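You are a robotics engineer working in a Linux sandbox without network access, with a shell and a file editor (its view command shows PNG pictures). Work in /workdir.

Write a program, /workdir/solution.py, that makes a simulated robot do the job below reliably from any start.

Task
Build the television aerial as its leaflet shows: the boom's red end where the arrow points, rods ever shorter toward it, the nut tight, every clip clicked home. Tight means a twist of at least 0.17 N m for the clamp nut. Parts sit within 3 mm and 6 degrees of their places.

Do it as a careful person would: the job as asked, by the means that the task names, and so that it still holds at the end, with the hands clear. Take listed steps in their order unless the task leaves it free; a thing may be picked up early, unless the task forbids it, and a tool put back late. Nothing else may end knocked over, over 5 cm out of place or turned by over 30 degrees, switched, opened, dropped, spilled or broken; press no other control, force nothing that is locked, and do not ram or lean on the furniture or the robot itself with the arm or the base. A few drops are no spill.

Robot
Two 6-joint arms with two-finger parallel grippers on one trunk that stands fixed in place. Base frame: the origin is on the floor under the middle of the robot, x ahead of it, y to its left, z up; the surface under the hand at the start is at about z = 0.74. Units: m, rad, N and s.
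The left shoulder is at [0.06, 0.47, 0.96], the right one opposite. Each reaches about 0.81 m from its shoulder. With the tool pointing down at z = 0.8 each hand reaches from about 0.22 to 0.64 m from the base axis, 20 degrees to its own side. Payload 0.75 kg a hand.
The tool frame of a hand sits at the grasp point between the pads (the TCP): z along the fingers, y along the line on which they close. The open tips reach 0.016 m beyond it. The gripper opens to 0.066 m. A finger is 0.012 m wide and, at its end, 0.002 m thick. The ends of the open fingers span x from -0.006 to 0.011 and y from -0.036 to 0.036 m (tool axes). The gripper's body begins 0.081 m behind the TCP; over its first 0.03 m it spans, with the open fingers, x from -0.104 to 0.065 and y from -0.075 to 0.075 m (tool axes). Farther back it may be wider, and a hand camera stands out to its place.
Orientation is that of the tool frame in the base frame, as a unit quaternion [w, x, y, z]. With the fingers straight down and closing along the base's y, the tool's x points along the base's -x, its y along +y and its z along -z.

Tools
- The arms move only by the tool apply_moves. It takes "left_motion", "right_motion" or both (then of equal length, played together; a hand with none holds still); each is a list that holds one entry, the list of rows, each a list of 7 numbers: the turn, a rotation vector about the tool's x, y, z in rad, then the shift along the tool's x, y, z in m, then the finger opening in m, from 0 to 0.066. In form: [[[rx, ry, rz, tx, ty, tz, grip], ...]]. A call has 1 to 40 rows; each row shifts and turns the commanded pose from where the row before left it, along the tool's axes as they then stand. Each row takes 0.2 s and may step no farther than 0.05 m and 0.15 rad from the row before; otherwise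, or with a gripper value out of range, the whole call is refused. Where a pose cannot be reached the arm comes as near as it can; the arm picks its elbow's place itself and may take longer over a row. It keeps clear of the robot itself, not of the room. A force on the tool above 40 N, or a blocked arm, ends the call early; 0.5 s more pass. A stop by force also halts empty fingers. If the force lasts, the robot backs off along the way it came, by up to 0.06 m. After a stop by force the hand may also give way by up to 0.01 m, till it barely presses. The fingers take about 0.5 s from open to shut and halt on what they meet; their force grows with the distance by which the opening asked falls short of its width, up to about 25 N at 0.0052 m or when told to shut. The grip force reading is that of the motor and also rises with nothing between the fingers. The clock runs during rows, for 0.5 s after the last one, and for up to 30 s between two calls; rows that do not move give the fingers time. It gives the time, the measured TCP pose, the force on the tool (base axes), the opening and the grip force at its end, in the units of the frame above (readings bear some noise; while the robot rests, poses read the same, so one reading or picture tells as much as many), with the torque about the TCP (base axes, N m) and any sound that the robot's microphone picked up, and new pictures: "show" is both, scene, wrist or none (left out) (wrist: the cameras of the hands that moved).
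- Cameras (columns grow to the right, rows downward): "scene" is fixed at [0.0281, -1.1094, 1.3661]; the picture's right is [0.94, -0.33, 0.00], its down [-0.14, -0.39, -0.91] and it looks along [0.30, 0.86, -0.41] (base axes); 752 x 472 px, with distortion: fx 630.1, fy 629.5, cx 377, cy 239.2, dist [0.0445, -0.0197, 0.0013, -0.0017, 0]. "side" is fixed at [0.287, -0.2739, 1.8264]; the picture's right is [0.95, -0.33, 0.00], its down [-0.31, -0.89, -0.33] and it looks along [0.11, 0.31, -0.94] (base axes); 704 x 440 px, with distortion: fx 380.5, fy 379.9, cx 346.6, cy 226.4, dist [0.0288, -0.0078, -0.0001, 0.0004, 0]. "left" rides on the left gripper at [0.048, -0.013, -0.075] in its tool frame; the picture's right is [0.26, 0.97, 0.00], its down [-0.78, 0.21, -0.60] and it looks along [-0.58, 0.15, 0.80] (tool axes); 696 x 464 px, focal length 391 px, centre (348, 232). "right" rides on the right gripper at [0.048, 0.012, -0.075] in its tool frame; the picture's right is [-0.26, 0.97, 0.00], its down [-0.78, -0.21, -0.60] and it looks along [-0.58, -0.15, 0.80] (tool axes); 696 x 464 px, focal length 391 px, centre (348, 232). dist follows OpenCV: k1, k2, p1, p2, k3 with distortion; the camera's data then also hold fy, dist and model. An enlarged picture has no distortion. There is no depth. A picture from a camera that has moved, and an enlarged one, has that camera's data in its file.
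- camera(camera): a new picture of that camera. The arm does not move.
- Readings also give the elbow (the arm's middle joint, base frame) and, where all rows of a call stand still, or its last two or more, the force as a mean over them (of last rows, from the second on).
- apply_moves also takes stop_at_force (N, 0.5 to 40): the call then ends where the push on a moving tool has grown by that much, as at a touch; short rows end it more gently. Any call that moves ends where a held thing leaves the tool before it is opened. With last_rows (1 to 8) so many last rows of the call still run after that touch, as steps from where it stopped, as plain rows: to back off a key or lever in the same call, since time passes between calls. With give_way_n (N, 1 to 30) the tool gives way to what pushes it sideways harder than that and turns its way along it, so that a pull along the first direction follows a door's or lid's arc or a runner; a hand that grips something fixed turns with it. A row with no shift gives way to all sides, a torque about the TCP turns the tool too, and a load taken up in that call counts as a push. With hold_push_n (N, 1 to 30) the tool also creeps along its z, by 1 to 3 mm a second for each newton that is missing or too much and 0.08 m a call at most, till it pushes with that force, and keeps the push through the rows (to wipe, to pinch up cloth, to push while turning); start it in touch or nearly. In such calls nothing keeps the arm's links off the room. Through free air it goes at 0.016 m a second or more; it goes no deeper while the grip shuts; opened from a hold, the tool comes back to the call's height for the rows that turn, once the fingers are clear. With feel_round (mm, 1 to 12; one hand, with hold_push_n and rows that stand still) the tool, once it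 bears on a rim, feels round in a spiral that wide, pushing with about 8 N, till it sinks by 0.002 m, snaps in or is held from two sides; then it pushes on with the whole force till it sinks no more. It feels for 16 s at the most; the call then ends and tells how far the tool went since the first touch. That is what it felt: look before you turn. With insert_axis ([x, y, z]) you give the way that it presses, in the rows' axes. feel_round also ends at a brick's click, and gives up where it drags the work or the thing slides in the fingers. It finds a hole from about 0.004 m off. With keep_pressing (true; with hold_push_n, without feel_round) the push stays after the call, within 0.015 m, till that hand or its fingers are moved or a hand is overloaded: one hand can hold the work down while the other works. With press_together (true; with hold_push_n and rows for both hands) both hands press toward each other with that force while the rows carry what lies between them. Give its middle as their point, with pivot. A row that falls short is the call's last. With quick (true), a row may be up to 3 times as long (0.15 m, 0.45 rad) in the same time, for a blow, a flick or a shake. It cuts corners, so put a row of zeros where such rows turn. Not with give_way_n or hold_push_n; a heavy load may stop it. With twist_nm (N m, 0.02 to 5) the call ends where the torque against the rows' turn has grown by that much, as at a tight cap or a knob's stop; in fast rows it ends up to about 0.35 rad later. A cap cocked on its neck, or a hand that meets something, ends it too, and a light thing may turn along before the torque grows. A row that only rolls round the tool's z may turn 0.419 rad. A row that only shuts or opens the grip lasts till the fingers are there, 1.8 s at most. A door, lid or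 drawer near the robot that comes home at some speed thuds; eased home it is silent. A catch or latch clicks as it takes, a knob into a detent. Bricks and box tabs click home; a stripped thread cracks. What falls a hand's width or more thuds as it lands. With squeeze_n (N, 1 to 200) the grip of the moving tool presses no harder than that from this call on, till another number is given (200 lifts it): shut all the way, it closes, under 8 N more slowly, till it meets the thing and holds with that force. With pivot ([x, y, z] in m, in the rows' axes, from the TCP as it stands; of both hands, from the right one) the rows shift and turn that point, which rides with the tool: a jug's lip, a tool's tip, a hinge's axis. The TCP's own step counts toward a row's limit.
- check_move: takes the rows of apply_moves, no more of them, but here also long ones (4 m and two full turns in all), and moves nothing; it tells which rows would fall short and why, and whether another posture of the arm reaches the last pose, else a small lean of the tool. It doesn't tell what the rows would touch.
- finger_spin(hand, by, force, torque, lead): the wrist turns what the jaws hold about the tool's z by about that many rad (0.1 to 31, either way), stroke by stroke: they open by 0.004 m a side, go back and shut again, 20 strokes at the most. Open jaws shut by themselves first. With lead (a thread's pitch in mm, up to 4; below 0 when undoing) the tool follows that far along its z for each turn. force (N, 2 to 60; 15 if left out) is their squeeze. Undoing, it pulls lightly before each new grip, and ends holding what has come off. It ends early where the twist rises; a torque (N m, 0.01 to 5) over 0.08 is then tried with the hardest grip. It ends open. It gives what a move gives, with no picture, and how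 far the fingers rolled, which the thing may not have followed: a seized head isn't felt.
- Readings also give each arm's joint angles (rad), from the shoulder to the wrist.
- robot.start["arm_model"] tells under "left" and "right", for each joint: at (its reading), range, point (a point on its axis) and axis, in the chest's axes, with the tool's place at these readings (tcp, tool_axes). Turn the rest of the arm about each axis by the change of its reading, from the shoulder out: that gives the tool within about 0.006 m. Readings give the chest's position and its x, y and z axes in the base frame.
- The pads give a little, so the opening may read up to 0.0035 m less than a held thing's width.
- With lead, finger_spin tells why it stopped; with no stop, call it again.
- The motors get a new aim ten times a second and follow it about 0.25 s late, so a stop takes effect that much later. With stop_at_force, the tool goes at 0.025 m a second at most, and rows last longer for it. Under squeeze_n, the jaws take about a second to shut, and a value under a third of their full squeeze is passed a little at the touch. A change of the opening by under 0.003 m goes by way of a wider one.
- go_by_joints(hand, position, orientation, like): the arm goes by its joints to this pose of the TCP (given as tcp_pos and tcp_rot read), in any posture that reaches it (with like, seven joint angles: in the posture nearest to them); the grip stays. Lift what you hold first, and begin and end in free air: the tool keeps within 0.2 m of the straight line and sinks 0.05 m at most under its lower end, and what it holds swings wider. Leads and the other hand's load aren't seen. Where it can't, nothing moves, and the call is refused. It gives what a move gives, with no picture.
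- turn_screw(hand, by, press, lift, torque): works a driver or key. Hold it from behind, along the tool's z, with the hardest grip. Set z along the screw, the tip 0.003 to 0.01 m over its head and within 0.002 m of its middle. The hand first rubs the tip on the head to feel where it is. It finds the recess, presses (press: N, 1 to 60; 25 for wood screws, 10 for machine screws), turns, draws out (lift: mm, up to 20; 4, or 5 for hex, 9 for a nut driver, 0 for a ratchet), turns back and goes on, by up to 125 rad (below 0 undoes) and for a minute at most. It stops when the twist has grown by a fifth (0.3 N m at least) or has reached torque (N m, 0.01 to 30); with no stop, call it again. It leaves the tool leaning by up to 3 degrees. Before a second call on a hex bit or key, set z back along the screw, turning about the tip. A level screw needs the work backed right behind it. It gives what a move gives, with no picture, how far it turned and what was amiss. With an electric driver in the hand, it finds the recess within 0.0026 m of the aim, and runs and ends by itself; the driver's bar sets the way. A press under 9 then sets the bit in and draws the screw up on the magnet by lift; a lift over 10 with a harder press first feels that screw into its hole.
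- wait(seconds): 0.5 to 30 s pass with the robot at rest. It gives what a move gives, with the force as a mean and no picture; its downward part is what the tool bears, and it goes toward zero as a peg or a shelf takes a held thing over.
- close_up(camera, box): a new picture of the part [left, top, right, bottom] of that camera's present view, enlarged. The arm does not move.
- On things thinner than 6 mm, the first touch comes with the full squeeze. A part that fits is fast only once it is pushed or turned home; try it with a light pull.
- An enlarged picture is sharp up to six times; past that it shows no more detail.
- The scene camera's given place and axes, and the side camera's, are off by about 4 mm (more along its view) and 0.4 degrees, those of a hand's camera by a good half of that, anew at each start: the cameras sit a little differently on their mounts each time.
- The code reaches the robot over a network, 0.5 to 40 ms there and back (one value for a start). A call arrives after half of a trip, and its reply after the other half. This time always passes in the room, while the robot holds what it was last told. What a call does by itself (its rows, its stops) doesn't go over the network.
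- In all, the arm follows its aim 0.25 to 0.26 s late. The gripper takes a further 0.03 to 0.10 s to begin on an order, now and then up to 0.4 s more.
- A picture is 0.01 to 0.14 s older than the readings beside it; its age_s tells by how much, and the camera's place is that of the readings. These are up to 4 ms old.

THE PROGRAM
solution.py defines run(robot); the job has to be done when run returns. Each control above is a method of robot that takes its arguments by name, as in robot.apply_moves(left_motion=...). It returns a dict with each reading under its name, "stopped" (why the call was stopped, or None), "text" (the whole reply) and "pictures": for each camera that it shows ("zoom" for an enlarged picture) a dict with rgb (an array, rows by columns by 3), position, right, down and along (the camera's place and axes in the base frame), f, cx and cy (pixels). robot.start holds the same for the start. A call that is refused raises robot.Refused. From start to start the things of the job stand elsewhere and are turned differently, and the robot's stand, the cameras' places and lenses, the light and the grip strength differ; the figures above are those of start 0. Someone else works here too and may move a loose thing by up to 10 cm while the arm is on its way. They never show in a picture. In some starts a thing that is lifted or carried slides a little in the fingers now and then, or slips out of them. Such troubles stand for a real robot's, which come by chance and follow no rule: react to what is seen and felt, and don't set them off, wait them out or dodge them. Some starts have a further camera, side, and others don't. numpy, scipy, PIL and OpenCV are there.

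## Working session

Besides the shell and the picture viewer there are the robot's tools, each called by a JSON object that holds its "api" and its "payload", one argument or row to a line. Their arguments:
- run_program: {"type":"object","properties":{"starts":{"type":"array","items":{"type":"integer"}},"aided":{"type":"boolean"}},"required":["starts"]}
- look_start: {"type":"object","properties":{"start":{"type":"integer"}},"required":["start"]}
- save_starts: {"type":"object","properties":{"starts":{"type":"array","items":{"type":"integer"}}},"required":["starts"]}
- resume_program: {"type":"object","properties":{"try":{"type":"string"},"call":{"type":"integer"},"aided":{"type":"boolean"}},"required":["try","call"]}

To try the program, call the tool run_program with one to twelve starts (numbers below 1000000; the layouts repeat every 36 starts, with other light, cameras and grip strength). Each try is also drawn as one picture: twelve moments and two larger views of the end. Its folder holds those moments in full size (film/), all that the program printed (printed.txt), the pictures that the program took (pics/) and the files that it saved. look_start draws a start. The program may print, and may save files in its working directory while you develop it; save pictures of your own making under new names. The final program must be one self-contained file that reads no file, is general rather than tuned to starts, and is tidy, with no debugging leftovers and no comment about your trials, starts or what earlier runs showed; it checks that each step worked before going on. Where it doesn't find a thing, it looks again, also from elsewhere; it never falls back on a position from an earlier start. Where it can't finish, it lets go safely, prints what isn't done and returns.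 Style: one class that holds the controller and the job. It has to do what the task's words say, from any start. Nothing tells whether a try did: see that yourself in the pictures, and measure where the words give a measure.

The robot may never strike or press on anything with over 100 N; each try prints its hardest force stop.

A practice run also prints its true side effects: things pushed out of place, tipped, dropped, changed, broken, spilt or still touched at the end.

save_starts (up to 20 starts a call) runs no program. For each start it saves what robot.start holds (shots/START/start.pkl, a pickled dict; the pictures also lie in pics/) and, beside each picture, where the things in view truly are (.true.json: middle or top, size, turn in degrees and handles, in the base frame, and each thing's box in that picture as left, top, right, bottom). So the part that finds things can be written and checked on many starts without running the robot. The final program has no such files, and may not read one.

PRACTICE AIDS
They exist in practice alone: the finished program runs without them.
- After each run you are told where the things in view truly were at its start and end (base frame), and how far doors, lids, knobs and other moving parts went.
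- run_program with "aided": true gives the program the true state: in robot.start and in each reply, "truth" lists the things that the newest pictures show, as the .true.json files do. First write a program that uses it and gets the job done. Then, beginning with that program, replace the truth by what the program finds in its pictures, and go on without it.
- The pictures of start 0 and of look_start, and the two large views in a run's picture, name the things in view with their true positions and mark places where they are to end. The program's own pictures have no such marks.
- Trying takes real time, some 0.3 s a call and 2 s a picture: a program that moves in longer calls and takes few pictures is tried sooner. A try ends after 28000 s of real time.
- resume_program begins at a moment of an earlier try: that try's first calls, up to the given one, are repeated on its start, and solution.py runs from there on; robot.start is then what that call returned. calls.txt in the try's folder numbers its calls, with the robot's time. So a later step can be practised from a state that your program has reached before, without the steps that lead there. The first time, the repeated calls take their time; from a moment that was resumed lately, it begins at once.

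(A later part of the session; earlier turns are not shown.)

```bash
cd /workdir; R=$(ls -d runs/* | tail -1); python3 - $R <<'EOF'
import pickle,sys,numpy as np
np.set_printoptions(formatter={'float':lambda x:'%5.1f'%x},linewidth=200)
L=pickle.load(open(sys.argv[1]+'/id.pkl','rb'))
for k in range(1,len(L)):
    d,n,aim,q1,q2=L[k]; J=[1,2,4] if k<13 else [0,2,1] if k<28 else [3,4,5]
    print('%3d n%d'%(d[J[0]]*1e3,n),*['| mv %s late %s slack %s'%((q2[a]-L[k-1][4][a])[J]*1e3,(q2[a]-q1[a])[J]*1e3,(aim[a]-q2[a])[J]*1e3) for a in (0,)], '| mv',(q2[1]-L[k-1][4][1])[J]*1e3)
EOF
```

```text
  4 n1 | mv [  0.7   2.5   0.1] late [  0.5   0.3   0.0] slack [ -2.7  -1.5   2.7] | mv [  1.4   6.9  -0.3]
  2 n1 | mv [  6.1   1.2   1.7] late [  1.3  -0.3   0.1] slack [ -6.7  -2.6   0.9] | mv [ 10.1  -3.2   8.3]
 10 n1 | mv [  8.3   0.3   0.1] late [  1.0  -0.0  -0.0] slack [ -5.0  -2.9   0.9] | mv [  3.9   0.4  -1.1]
-40 n1 | mv [ -0.6  -0.0   3.8] late [ -0.2  -0.4   1.8] slack [-44.4  -2.9  -2.9] | mv [  0.0  -1.8   1.2]
 -5 n1 | mv [ -0.7  -0.2   0.1] late [ -0.3  -0.1   0.1] slack [-48.8  -2.6  -3.1] | mv [ -1.8  -0.3   0.1]
 -5 n1 | mv [ -3.4   0.4  -1.9] late [ -0.4   0.1  -1.8] slack [-50.3  -3.1  -1.2] | mv [ -5.6  -0.0  -0.2]
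-10 n1 | mv [-10.0  -0.0   3.0] late [ -4.9  -0.0  -0.0] slack [-50.3  -3.0  -4.1] | mv [ -8.5  -0.4  -1.1]
 45 n1 | mv [  0.3   0.2  -2.9] late [  0.3   0.2   0.0] slack [ -5.6  -3.3  -1.2] | mv [  1.1   2.1  -1.9]
  5 n1 | mv [  2.4   0.6  -0.1] late [  1.3  -0.3   0.1] slack [ -3.1  -3.8  -1.1] | mv [  7.8   5.3   1.8]
-50 n3 | mv [ -2.7   0.2   2.0] late [ -0.5  -0.2   0.0] slack [-50.3  -4.0  -3.1] | mv [-10.6  -2.4  -0.0]
 50 n3 | mv [  8.6   0.3   0.0] late [  5.4  -1.6   6.1] slack [ -8.9  -4.4  -3.1] | mv [  8.6   0.1  -3.7]
 20 n2 | mv [ 17.5  -0.4  -2.1] late [  0.5   0.2  -0.1] slack [ -6.4  -4.0  -1.1] | mv [ 20.5   0.0  -0.2]
  2 n1 | mv [  0.1   0.1   0.3] late [  0.1   0.1   0.2] slack [  1.5  -2.1  -6.7] | mv [  0.1   0.1   0.2]
  2 n1 | mv [  0.4   1.8   0.8] late [  0.2   1.8  -0.0] slack [  3.1  -1.9  -7.4] | mv [  3.0   0.5   0.7]
  2 n1 | mv [  2.2   2.5   0.3] late [  0.3   2.2   0.2] slack [  2.9  -2.3  -7.8] | mv [ -0.2   1.3   0.7]
  5 n1 | mv [  4.9   1.5   1.4] late [  0.2   0.2   0.3] slack [  3.0   1.2  -9.1] | mv [  5.9   4.9   0.3]
-10 n1 | mv [ -3.8  -3.8   2.0] late [ -0.1  -3.9   1.8] slack [ -3.3  -5.0 -11.2] | mv [ -5.7  -3.0   0.1]
 -2 n1 | mv [ -3.3  -1.7   0.2] late [ -0.1  -1.6   0.4] slack [ -2.0  -5.3 -11.4] | mv [ -2.0  -8.4   2.5]
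 -2 n1 | mv [ -1.4  -5.2   2.0] late [ -1.2  -0.1  -0.1] slack [ -2.6  -2.1 -13.3] | mv [ -3.3  -0.7   0.9]
 -2 n1 | mv [ -1.9  -1.6   0.6] late [ -0.1  -1.6   0.5] slack [ -2.6  -2.5 -13.9] | mv [ -1.4  -1.6   0.3]
 -2 n1 | mv [ -2.2  -1.3   0.6] late [ -0.1  -0.9   0.2] slack [ -2.4  -3.2 -14.5] | mv [ -1.6  -3.4  -0.1]
 -5 n1 | mv [ -6.3  -4.2  -0.2] late [ -1.3   0.1   0.0] slack [ -1.2  -4.1 -14.3] | mv [ -5.4 -10.5   1.6]
 15 n1 | mv [ 11.4   5.4   0.9] late [  0.1   0.4   0.3] slack [  2.5   5.5 -15.1] | mv [ 12.1  17.6  -0.2]
-15 n1 | mv [ -7.7  -3.2  -0.4] late [ -0.2  -0.1   0.0] slack [ -4.8  -6.3 -14.7] | mv [-12.0 -13.7   0.2]
 15 n3 | mv [  7.9   8.8   1.4] late [  0.3   0.1   0.1] slack [  2.3  -0.2 -16.1] | mv [ 11.3  13.8  -0.1]
-15 n3 | mv [-10.0  -7.2  -0.0] late [ -0.0  -1.0   0.1] slack [ -2.7  -8.0 -16.1] | mv [-11.1  -9.5   1.5]
 30 n1 | mv [ 26.4  22.3   0.6] late [  0.9   1.0   0.1] slack [  0.8  -0.2 -16.7] | mv [ 24.1  19.5  -1.2]
  2 n1 | mv [  0.6   3.9   0.0] late [  0.9   1.9   1.0] slack [  1.2  -1.1   0.2] | mv [  0.0  -0.0   0.0]
  2 n1 | mv [  0.1   0.1   0.0] late [  0.1   0.0   0.0] slack [  3.2   0.8   2.2] | mv [  0.2   0.0   0.0]
  2 n1 | mv [  2.2   5.0   7.0] late [  0.0   0.0   0.0] slack [  3.0  -2.2  -2.8] | mv [  4.0   0.1   0.0]
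  5 n1 | mv [  0.2   0.0   2.0] late [  0.0  -0.0   2.0] slack [  7.8   2.8   0.2] | mv [  3.1   0.1   7.0]
-10 n1 | mv [ -5.4  -4.1  -4.0] late [ -2.3  -0.1  -2.0] slack [  3.2  -3.1  -5.8] | mv [ -6.9   2.8   0.0]
 -2 n1 | mv [  0.0   0.1   0.0] late [ -0.0   0.0   0.0] slack [  1.2  -5.2  -7.8] | mv [ -1.4  -3.3  -4.0]
 -2 n1 | mv [  0.0  -1.0   0.0] late [ -0.0  -0.1   0.0] slack [ -0.9  -6.2  -9.8] | mv [ -0.0   0.2   0.0]
 -2 n1 | mv [ -5.0  -2.1  -5.0] late [  0.0  -0.1   0.0] slack [  2.1  -6.1  -6.8] | mv [ -1.9  -4.0  -3.0]
 -2 n1 | mv [ -0.0  -1.8   0.0] late [ -0.0   0.0   0.0] slack [  0.2  -6.3  -8.8] | mv [ -2.0  -4.9  -7.0]
 -5 n1 | mv [ -5.9  -2.2  -5.0] late [ -1.8  -0.0   0.0] slack [  1.1  -9.1  -8.8] | mv [-10.0  -0.3   0.0]
 15 n1 | mv [ 10.9   4.1   5.0] late [  0.0   5.0   3.0] slack [  5.2   1.8   1.2] | mv [ 14.0   3.4   7.0]
-15 n1 | mv [-10.9 -13.7 -12.0] late [ -1.9  -2.0   0.0] slack [  1.0   0.6  -1.8] | mv [-15.9  -7.1  -9.0]
 15 n3 | mv [ 14.0  19.0  16.0] late [  3.1   0.1   0.0] slack [  2.1  -3.5  -2.8] | mv [ 15.9  10.8  12.0]
-15 n3 | mv [-14.2 -10.4  -9.0] late [ -0.0  -0.0   0.0] slack [  1.2  -8.1  -8.8] | mv [ -7.0 -13.9 -15.0]
 30 n1 | mv [ 30.2  25.9  17.0] late [  2.1  -0.0   0.0] slack [  1.1  -4.0   4.2] | mv [ 24.0  26.0  26.0]
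```

```bash
cd /workdir && ls && wc -l src/*.py exp/*.py && cat build.py
```

```text
__pycache__
an1.py
an2.py
ba.py
ba2.py
build.py
camerr.py
dev.py
exp
kin.py
lib.py
mont.py
pics
runs
shots
solution.py
src
start0
tmp
truths.py
  130 src/00_head.py
    9 src/10_parts.py
   28 src/30_class.py
  151 src/40_motion.py
  118 src/50_survey.py
   11 src/60_tmp.py
   21 exp/devbase.py
   32 exp/e1.py
   22 exp/e2.py
  522 total
"""build.py [exp/foo.py]: concatenates src/ into lib.py; solution.py = lib + final run() or a dev experiment"""
import glob,sys
lib=''.join(open(f).read() for f in sorted(glob.glob('/workdir/src/*.py')))
open('/workdir/lib.py','w').write(lib)
if len(sys.argv)>1:
    if sys.argv[1]!='lib':
        open('/workdir/solution.py','w').write(lib+'\n\n'+open('/workdir/exp/devbase.py').read()+'\n\n'+open(sys.argv[1]).read())
else:
    open('/workdir/solution.py','w').write(lib+'\n\ndef run(robot):\n    AerialBuilder(robot).build()\n')
```

```bash
cd /workdir && cat src/00_head.py src/10_parts.py src/30_class.py src/40_motion.py
```

```text
"""Builds the television aerial as its leaflet shows.

The arms calibrate themselves on a survey with the hand cameras. Each part is
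then found by fitting a model of it to the pictures, gripped, measured again in
the fingers, steered to its seat by sight, pressed home and checked.
"""
from types import SimpleNamespace as Record

import cv2
import numpy as np
from scipy.spatial.transform import Rotation

MM = 0.001
X, Y, Z = np.eye(3)


# ---------------------------------------------------------------- geometry

def turn(vector):
    """Rotation matrix of a rotation vector."""
    return cv2.Rodrigues(np.asarray(vector, float))[0]


def turn_vector(matrix):
    return Rotation.from_matrix(matrix[:3, :3]).as_rotvec()


def frame(position=(0, 0, 0), axes=np.eye(3)):
    pose = np.eye(4)
    pose[:3, :3], pose[:3, 3] = axes, position
    return pose


def inverse(pose):
    return frame(-pose[:3, :3].T @ pose[:3, 3], pose[:3, :3].T)


def apply(pose, points):
    return np.asarray(points) @ pose[:3, :3].T + pose[:3, 3]


def shifted(pose, shift):
    return frame(pose[:3, 3] + shift, pose[:3, :3])


def nudged(pose, step):
    """The pose shifted by step[:3] and turned about its origin by step[3:]."""
    return frame(pose[:3, 3] + step[:3], turn(step[3:]) @ pose[:3, :3])


def difference(goal, pose):
    """The step that nudges the pose to the goal."""
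    return np.r_[goal[:3, 3] - pose[:3, 3], turn_vector(goal[:3, :3] @ pose[:3, :3].T)]


def unit(vectors):
    return vectors / np.maximum(np.linalg.norm(vectors, axis=-1, keepdims=True), 1e-12)


def heading(pose):
    return np.arctan2(pose[1, 0] - pose[0, 1], pose[0, 0] + pose[1, 1])


def tilt(pose):
    return np.arccos(np.clip(pose[2, 2], -1, 1))


def wrap(angle):
    return (angle + np.pi) % (2 * np.pi) - np.pi


# --------------------------------------------------------------- the robot

HANDS = ("left", "right")
OPEN = 0.066
DOWN = np.diag([-1.0, 1.0, -1.0])
UPPER_ARM = np.array([0.05955, 0.0, 0.3])
FOREARM, WRIST = 0.3, 0.19974
REACH = np.linalg.norm(UPPER_ARM) + FOREARM - 0.003
JOINT_SIGNS = {"left": np.array([-1, 1, 1, -1, 1, -1]), "right": np.ones(6)}
JOINT_LOW = np.array([-3.0, -1.75, 0.3, -1.5, 0.2, -2.98])
JOINT_HIGH = np.array([3.0, 1.18, 3.0, 1.5, 2.15, 2.98])
# Spread of the calibration: joint zeros, camera shift, camera turn, joint flex.
CALIBRATION_SPREAD = np.array([0.016, 0.012, 0.012, 0.05, 0.03, 0.05]
                              + [0.002] * 3 + [0.003] * 3 + [0.001, 0.002, 0.015, 0.015])


def chain(joints):
    """The tool's pose from the shoulder, and a point and axis of every joint."""
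    waist = turn(Z * joints[0])
    upper = waist @ turn(Y * joints[1])
    fore = upper @ turn(Y * joints[2])
    rolled = fore @ turn(Z * joints[3])
    tool = rolled @ turn(Y * joints[4]) @ turn(Z * joints[5])
    elbow = upper @ UPPER_ARM
    wrist = elbow + fore[:, 2] * FOREARM
    points = np.array([np.zeros(3), np.zeros(3), elbow, wrist, wrist, wrist])
    axes = np.array([Z, waist[:, 1], waist[:, 1], fore[:, 2], rolled[:, 1], tool[:, 2]])
    return frame(wrist + tool[:, 2] * WRIST, tool), points, axes


def jacobian(joints):
    tool, points, axes = chain(joints)
    return np.vstack([np.cross(axes, tool[:3, 3] - points).T, axes.T])


def gravity_load(joints):
    """Rough torque of the arm's own weight on each joint."""
    tool, points, axes = chain(joints)
    masses = ((0.65 * points[2], 0.8, 2), ((points[2] + points[3]) / 2, 0.75, 3),
              (points[3] + 0.09 * tool[:3, 2], 0.85, 6))
    load = np.zeros(6)
    for centre, mass, count in masses:
        lever = centre - points[:count]
        load[:count] += 9.81 * mass * (lever[:, 0] * axes[:count, 1] - lever[:, 1] * axes[:count, 0])
    return load


def solve_joints(position, axes):
    """Elbow-up joint angles for a tool pose from the shoulder, or as near as the arm gets."""
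    wrist = position - axes[:, 2] * WRIST
    upper, distance = np.linalg.norm(UPPER_ARM), min(np.linalg.norm(wrist), REACH + 0.002)
    offset = np.arctan2(UPPER_ARM[0], UPPER_ARM[2])
    bend = np.arccos((distance ** 2 - upper ** 2 - FOREARM ** 2) / (2 * upper * FOREARM))
    waist = np.arctan2(wrist[1], wrist[0])
    shoulder = (np.arctan2(np.hypot(wrist[0], wrist[1]), wrist[2]) - offset
                - np.arctan2(FOREARM * np.sin(bend), upper + FOREARM * np.cos(bend)))
    rest = (turn(Z * waist) @ turn(Y * (shoulder + bend + offset))).T @ axes
    return np.array([waist, shoulder, bend + offset, np.arctan2(rest[1, 2], rest[0, 2]),
                     tilt(rest), np.arctan2(rest[2, 1], -rest[2, 0])])


# ---------------------------------------------------------------- the bench

TABLE = 0.74
# Survey stations: x and sideways distance of the spot looked at, range, yaw and lean of the tool.
SURVEY = ((0.36, 0.20, 0.33, 0.3, -0.35), (0.34, 0.02, 0.33, 0.9, -0.3), (0.54, 0.02, 0.36, 0.6, -0.05),
          (0.60, 0.16, 0.33, -0.3, 0.05), (0.62, 0.34, 0.32, 0.9, 0.0), (0.56, 0.48, 0.32, -0.2, -0.15),
          (0.36, 0.50, 0.32, -1.2, -0.3), (0.40, 0.34, 0.30, -0.7, -0.25))


class Trouble(Exception):
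    """A step that did not work."""


class AerialBuilder:
    """The controller of both arms, and the job."""

    def __init__(self, robot):
        self.robot = robot
        self.sounds = ""
        self.arms = {}
        start = robot.start
        for hand in HANDS:
            w, *xyz = start[hand + "_tcp_rot"]
            tool = frame(start[hand + "_tcp_pos"], Rotation.from_quat([*xyz, w]).as_matrix())
            picture = start["pictures"].get(hand) or robot.camera(camera=hand)["pictures"][hand]
            axes = np.array([picture["right"], picture["down"], picture["along"]]).T
            camera = frame(picture["position"], Rotation.from_matrix(axes).as_matrix())
            shoulder = np.add(start["chest position"], start["arm_model"][hand]["point"][1])
            self.arms[hand] = Record(
                hand=hand, side=np.sign(shoulder[1]), shoulder=shoulder,
                mount=inverse(tool) @ camera, calibration=np.zeros(len(CALIBRATION_SPREAD)),
                slack=np.zeros(6), play=np.array([3.5, 7.5, 6.0, 3.0, 5.0, 3.5]) * 0.001,
                grip=OPEN, held=None, parked=False)
        self.read(start)
        self.set_up_job()

    # ------------------------------------------------------------ kinematics

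    def read(self, reply):
        """Takes in the readings of a reply."""
        self.reply = reply
        self.sounds += " ".join(line for line in reply["text"].split("\n") if "sound" in line)
        for hand, arm in self.arms.items():
            joints = np.delete(reply[hand + "_joint angles"], 2) * JOINT_SIGNS[hand]
            miss = reply[hand + "_tcp_pos"] - arm.shoulder - chain(joints)[0][:3, 3]
            moves = jacobian(joints)[:3]
            arm.joints = joints + moves.T @ np.linalg.solve(moves @ moves.T + 0.2 * np.eye(3), miss)
            arm.width = reply[hand + "_width"]

    @staticmethod
    def joint_error(joints, calibration):
        return calibration[:6] + np.r_[0, calibration[12:], 0] * gravity_load(joints)

    def tool_pose(self, arm, joints=None, calibration=None):
        """Where the tool truly is at these joint readings."""
        joints = arm.joints if joints is None else joints
        calibration = arm.calibration if calibration is None else calibration
        return shifted(chain(joints + self.joint_error(joints, calibration))[0], arm.shoulder)

    def camera_mount(self, arm, calibration=None):
        return nudged(arm.mount, (arm.calibration if calibration is None else calibration)[6:12])

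    def joints_for(self, arm, tool):
        """The joint readings at which the tool truly has this pose."""
        joints = solve_joints(tool[:3, 3] - arm.shoulder, tool[:3, :3])
        return joints - self.joint_error(joints - arm.calibration[:6], arm.calibration)

    def can_reach(self, arm, tool, margin=0.0):
        if np.linalg.norm(tool[:3, 3] - tool[:3, 2] * WRIST - arm.shoulder) > REACH - margin:
            return False
        joints = solve_joints(tool[:3, 3] - arm.shoulder, tool[:3, :3]) - arm.calibration[:6]
        return bool(np.all(joints > JOINT_LOW + 5 * margin) and np.all(joints < JOINT_HIGH - 5 * margin))

    def within_reach(self, arm, tool):
        """The pose, drawn level toward the shoulder as far as the arm needs."""
        wrist = tool[:3, 3] - tool[:3, 2] * WRIST - arm.shoulder
        room = np.sqrt((REACH - 0.004) ** 2 - wrist[2] ** 2)
        excess = max(np.hypot(*wrist[:2]) - room, 0)
        return shifted(tool, -excess * unit(wrist * [1, 1, 0]))

    # ---------------------------------------------------------------- motion

    @staticmethod
    def dead_band(arm, joints):
        """Half the stretch over which each motor's aim moves without moving the joint."""
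        return arm.play * np.r_[1, 1 + 0.25 * abs(gravity_load(joints)[1]), np.ones(4)]

    def trace(self, arm, goals, pace):
        """Joint angles, one set a row, along straight lines through the goal poses."""
        path = [arm.joints]
        for goal in goals:
            first, last = path[-1], np.clip(self.joints_for(arm, goal), JOINT_LOW, JOINT_HIGH)
            origin, end = self.tool_pose(arm, first), self.tool_pose(arm, last)
            shift = end[:3, 3] - origin[:3, 3]
            between = [chain(first + share * (last - first))[0] for share in np.linspace(0, 1, 5)]
            angle = sum(np.linalg.norm(difference(a, b)[3:]) for a, b in zip(between, between[1:]))
            count = int(np.ceil(max(np.linalg.norm(shift) / pace, angle / min(0.135, 5 * pace), 1)))
            shares = list(np.arange(1, count + 1) / count)
            if goal is goals[-1] and max(np.linalg.norm(shift), angle / 5) / count > 0.012:
                shares.insert(-1, 1 - 0.2 / count)
            for share in shares:
                blend = first + share * (last - first)
                tool = frame(origin[:3, 3] + share * shift, self.tool_pose(arm, blend)[:3, :3])
                joints = self.joints_for(arm, tool)
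                joints[5] = blend[5] + wrap(joints[5] - blend[5])
                path.append(np.clip(joints, JOINT_LOW, JOINT_HIGH))
        return path[1:]

    def rows_for(self, arm, path, grip):
        """Rows that lead each motor's aim by its dead band, and the final aim and directions."""
        joints, slack = arm.joints, arm.slack.copy()
        pose, ways, rows = chain(joints + slack)[0], np.zeros(6), []
        for goal in path:
            moving = np.abs(goal - joints) > 0.0004
            signs = np.sign(goal - joints)
            ways = np.where(moving, np.where(signs * ways > 0, ways, 0) + goal - joints, ways)
            slack = np.where(moving, signs * self.dead_band(arm, goal), slack)
            joints = np.where(moving, goal, joints)
            step = inverse(pose) @ chain(joints + slack)[0]
            rotation, shift = turn_vector(step), step[:3, 3]
            count = int(max(np.linalg.norm(shift) / 0.0495, np.linalg.norm(rotation) / 0.149)) + 1
            for index in range(count):
                local = turn(rotation * index / count).T @ shift / count
                rows.append([*map(float, rotation / count), *map(float, local), float(grip)])
            pose = pose @ step
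        return rows, joints + slack, ways

    def follow(self, paths, touching=False, show="none", **options):
        """Plays a joint path for each hand given; says whether that ran to its end."""
        plans = {hand: self.rows_for(self.arms[hand], path, self.arms[hand].grip)
                 for hand, path in paths.items()}
        before = {hand: self.arms[hand].slack for hand in paths}
        length = max(len(plan[0]) for plan in plans.values())
        for first in range(0, length, 40):
            motions = {}
            for hand, (rows, _, _) in plans.items():
                rest = [[0.0] * 6 + [float(self.arms[hand].grip)]] * (length - len(rows))
                motions[hand + "_motion"] = [(rows + rest)[first:first + 40]]
            self.read(self.robot.apply_moves(
                **motions, show=show if first + 40 >= length else "none", **options))
            if self.reply["stopped"]:
                break
        stopped = bool(self.reply["stopped"])
        for hand, (_, aim, ways) in plans.items():
            arm = self.arms[hand]
            band, arm.slack, arm.parked = self.dead_band(arm, arm.joints), aim - arm.joints, False
            if stopped or "hold_push_n" in options:
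                arm.slack = np.zeros(6)
            elif not touching:
                short = (arm.slack - np.sign(ways) * band) * np.sign(ways)
                moved = np.abs(ways) - short > 0.002
                reversed_ = moved & (ways * before[hand] < 0) & (np.abs(ways) < 0.06)
                arm.play = arm.play * (1 + np.where(reversed_, np.clip(0.15 * short / band, -0.15, 0.15), 0))
                band = self.dead_band(arm, arm.joints)
                arm.slack = np.where(moved & (ways != 0), np.sign(ways) * band, np.clip(arm.slack, -band, band))
        return not stopped

    def move(self, arm, *goals, grip=None, pace=0.042, **options):
        if grip is not None:
            arm.grip = grip
        return self.follow({arm.hand: self.trace(arm, goals, pace)}, **options)

    def set_grip(self, arm, grip, rows=1, **options):
        arm.grip = grip
        return self.follow({arm.hand: [arm.joints] * rows}, touching=True, **options)

    def settle(self, arm, goal, point=(0, 0, 0), tolerance=0.0005, tries=5):
        """Brings a point that rides with the tool to where it is with the tool at the goal.

        The wrist takes out the last of the miss, as it sticks less than the arm."""
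        for _ in range(tries):
            tool = self.tool_pose(arm)
            miss = apply(goal, point) - apply(tool, point)
            twist = difference(goal, tool)[3:]
            rough = abs(miss[2]) > 0.002 or np.hypot(*miss[:2]) > 0.0025 or np.linalg.norm(twist) > 0.025
            if rough:
                self.move(arm, goal, pace=0.01)
            elif np.hypot(*miss[:2]) > tolerance:
                moves = jacobian(arm.joints)[:, 3:]
                sweep = moves[:3] + np.cross(moves[3:].T, tool[:3, :3] @ point).T
                step = np.linalg.solve(np.vstack([sweep[:2], moves[5]]), np.r_[miss[:2], twist[2]])
                step[2] *= abs(step[2]) > 0.006
                self.follow({arm.hand: [arm.joints + np.r_[0, 0, 0, step] * share for share in (0.5, 1)]})
            else:
                return True
        return False
```

```bash
cd /workdir && cat src/50_survey.py src/60_tmp.py exp/devbase.py truths.py
```

```text
    # -------------------------------------------------- pictures, calibration

    def view_of(self, arm, picture):
        """A picture, with what is needed to project into it."""
        view = Record(arm=arm, joints=arm.joints, width=arm.width, rgb=picture["rgb"], f=picture["f"],
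                      centre=np.array([picture["cx"], picture["cy"]]) - 0.5,
                      size=np.array(picture["rgb"].shape[1::-1]), cache={})
        self.locate(view)
        return view

    def locate(self, view):
        view.tool = self.tool_pose(view.arm, view.joints)
        view.camera = view.tool @ self.camera_mount(view.arm)

    def photograph(self, arm):
        return self.view_of(arm, self.robot.camera(camera=arm.hand)["pictures"][arm.hand])

    @staticmethod
    def project(view, points):
        local = (points - view.camera[:3, 3]) @ view.camera[:3, :3]
        return local[..., :2] / np.maximum(local[..., 2:], 0.005) * view.f + view.centre

    @staticmethod
    def cast(view, pixels, height):
        """Where the rays through these pixels are at a height."""
        pixels = (np.asarray(pixels, float) - view.centre) / view.f
        rays = np.concatenate([pixels, np.ones_like(pixels[..., :1])], -1) @ view.camera[:3, :3].T
        return view.camera[:3, 3] + rays * (height - view.camera[2, 3]) / np.minimum(rays[..., 2:], -0.05)

    def viewpoint(self, arm, target, distance, yaw, lean=0.0):
        """The tool pose that has the target in the open part of the picture."""
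        axes = turn(Z * yaw) @ turn(-Y * lean) @ DOWN
        return frame(target - axes @ apply(arm.mount, [0, -0.12 * distance, distance]), axes)

    def survey(self):
        """Looks over the bench with both hands, from varied postures."""
        views = []
        for index in range(len(SURVEY)):
            paths = {}
            for arm, (x, y, distance, yaw, lean) in zip(self.arms.values(), (SURVEY[index], SURVEY[index - 4])):
                goal = self.viewpoint(arm, np.array([x, arm.side * y, TABLE]), distance, -arm.side * yaw, lean)
                paths[arm.hand] = self.trace(arm, [self.within_reach(arm, goal)], 0.042)
            self.follow(paths, show="wrist")
            views += [self.view_of(arm, self.reply["pictures"][hand]) for hand, arm in self.arms.items()]
        return views

    def features(self, view):
        """Features of a view, found in it as the bench would look from straight above."""
        scale, half = 0.0008, 400
        middle = self.cast(view, view.centre, TABLE)
        corners = np.float32([[-1, -1], [1, -1], [1, 1], [-1, 1]]) * 50
        on_bench = middle + np.c_[corners * [scale, -scale], np.zeros(4)]
        warp = cv2.getPerspectiveTransform(corners + half, np.float32(self.project(view, on_bench)))
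        flat, free = (cv2.warpPerspective(image, warp, (2 * half, 2 * half), flags=cv2.WARP_INVERSE_MAP | 1)
                      for image in (cv2.cvtColor(view.rgb, cv2.COLOR_RGB2GRAY), self.free_mask(view)))
        points, codes = cv2.SIFT_create(1200, contrastThreshold=0.012).detectAndCompute(
            flat, cv2.erode(free, np.ones((15, 15))))
        if len(points) < 2:
            return None
        spots = np.array([point.pt for point in points]) - 0.25
        pixels = (cv2.perspectiveTransform(spots[None], warp)[0] - view.centre) / view.f
        return Record(codes=codes, rays=unit(np.c_[pixels, np.ones(len(pixels))]),
                      places=middle[:2] + (spots - half) * [scale, -scale],
                      angles=np.radians([point.angle for point in points]),
                      sizes=np.array([point.size for point in points]))

    def match_features(self, views):
        """Pairs of views that show the same feature, with its ray in each."""
        found, pairs = [self.features(view) for view in views], []
        for i, a in enumerate(found):
            for j, b in enumerate(found[:i]):
                if a is None or b is None:
                    continue
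                good = [(m.queryIdx, m.trainIdx) for m, n in cv2.BFMatcher().knnMatch(a.codes, b.codes, k=2)
                        if m.distance < 0.72 * n.distance]
                good = [(m, n) for m, n in good if np.linalg.norm(a.places[m] - b.places[n]) < 0.08
                        and abs(wrap(a.angles[m] - b.angles[n])) < 0.35 and a.sizes[m] < 12]
                if len(good) >= 5:
                    pairs += [(i, j, *a.rays[m], *b.rays[n]) for m, n in good[::len(good) // 50 + 1]]
        return np.array(pairs)

    def calibrate(self, views):
        """Finds the joint zeros and camera mounts at which the views agree with each other."""
        pairs = self.match_features(views)
        if len(pairs) < 100:
            raise Trouble("the hand cameras show too little to calibrate the arms")
        first, second = pairs[:, 0].astype(int), pairs[:, 1].astype(int)
        spread = np.tile(CALIBRATION_SPREAD, 2)

        def misses(values):
            each = dict(zip(HANDS, (values * spread).reshape(2, -1)))
            cameras = np.array([self.tool_pose(view.arm, view.joints, each[view.arm.hand])
                                @ self.camera_mount(view.arm, each[view.arm.hand]) for view in views])
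            a = np.einsum("nij,nj->ni", cameras[first, :3, :3], pairs[:, 2:5])
            b = np.einsum("nij,nj->ni", cameras[second, :3, :3], pairs[:, 5:8])
            here, there = cameras[first, :3, 3], cameras[second, :3, 3]
            across_a, across_b = np.cross(there - here, a), np.cross(there - here, b)
            skew = (across_a * b).sum(1) / np.sqrt((across_a ** 2 + across_b ** 2).sum(1) + 1e-9)
            gap = (here + a * (TABLE + 0.01 - here[:, 2:]) / a[:, 2:]
                   - there - b * (TABLE + 0.01 - there[:, 2:]) / b[:, 2:])
            return np.r_[skew * views[0].f, gap[:, 0], gap[:, 1]]

        values = np.concatenate([arm.calibration for arm in self.arms.values()]) / spread
        for pixels, metres in ((12, 0.02), (5, 0.01), (2, 0.01), (1, 0.05), (0.6, 0.5)):
            now = misses(values)
            slopes = np.array([misses(values + 0.01 * step) - now for step in np.eye(len(values))]).T / 0.01
            scale = np.repeat([pixels, metres, metres], len(pairs))
            change = np.zeros(len(values))
            for _ in range(8):
                weighted = slopes.T / (scale ** 2 + (now + slopes @ change) ** 2) * 0.3
                change = -np.linalg.solve(weighted @ slopes + np.eye(len(values)), weighted @ now + values)
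            values = values + change
        for arm, calibration in zip(self.arms.values(), (values * spread).reshape(2, -1)):
            arm.calibration = calibration
        for view in views:
            self.locate(view)
        return np.abs(misses(values)[:len(pairs)]), np.linalg.inv(weighted @ slopes + np.eye(len(values)))

    def set_up_job(self):
        pass

    def free_mask(self, view):
        m = np.full(view.rgb.shape[:2], 255, np.uint8)
        P = [np.array([[215,170],[232,210],[170,464],[0,464],[0,290]]), np.array([[468,105],[696,120],[696,464],[620,464],[470,160]])]
        for p in P:
            if view.arm.hand == 'left': p = p * [-1, 1] + [696, 0]
            cv2.fillPoly(m, [p], 0)
        return m
import pickle, time, os, traceback
np.set_printoptions(precision=1, suppress=True, linewidth=220)
class Dev(AerialBuilder):
    def __init__(self, robot):
        self.logf = open('log.txt', 'w'); self.nview = 0; self.t0 = time.time(); self.truth = {}
        os.makedirs('views', exist_ok=True)
        super().__init__(robot)
    def say(self, *a):
        print('[%s c%d]' % (self.reply.get('time_s'), self.robot._n), *a, file=self.logf, flush=True)
    def read(self, reply):
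        super().read(reply)
        for t in reply.get('truth', []): self.truth[t['name']] = t
        extra = [l for l in reply['text'].split('\n') if not l.startswith(('left_', 'right_', 'time_s', 'chest')) and 'joints allow' not in l]
        if extra or reply['stopped']: self.say('   ROBOT', reply['stopped'], extra)
    def view_of(self, arm, picture):
        v = super().view_of(arm, picture); v.n = self.nview; self.nview += 1
        cv2.imwrite('views/%03d.png' % v.n, v.rgb[..., ::-1], [cv2.IMWRITE_PNG_COMPRESSION, 1])
        pickle.dump(dict(hand=arm.hand, joints=v.joints, width=v.width, f=v.f, centre=v.centre, cal=arm.calibration, call=self.robot._n), open('views/%03d.pkl' % v.n, 'wb'))
        return v
    def dump_arms(self):
        pickle.dump({h: {k: v for k, v in vars(a).items() if k != 'held'} for h, a in self.arms.items()}, open('arms.pkl', 'wb'))
import pickle, json, glob, numpy as np
def truth(s):
    T={}
    for f in glob.glob(f'shots/{s}/pics/*.true.json'):
        for t in json.load(open(f))['things']: T[t['name']]=t
    return T
if __name__=='__main__':
  for s in range(20):
    st=pickle.load(open(f'shots/{s}/start.pkl','rb'))
    T=truth(s)
    print(s, list(st['pictures']), st['chest position'], np.round(st['arm_model']['left']['point'][1],3),np.round(st['arm_model']['right']['point'][1],3), 'foot',T['aerial foot']['centre'],T['aerial foot']['yaw'],T['aerial foot']['foot_top_z'],'boom',T['aerial boom']['centre'],T['aerial boom']['yaw'],T['aerial boom']['tilt'], len(T))
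  names=set()
  for s in range(20): names|=set(truth(s))
  for n in sorted(names):
    L=[truth(s).get(n) for s in range(20)]; L=[l for l in L if l]
    C=np.array([l['centre'] for l in L])
    d=np.minimum(np.hypot(C[:,0]-.06,C[:,1]-.47),np.hypot(C[:,0]-.06,C[:,1]+.47))
    print(n,len(L),C.min(0),C.max(0),'reach',d.min().round(2),d.max().round(2),set(tuple(l['size']) for l in L),set(l['tilt'] for l in L))
```

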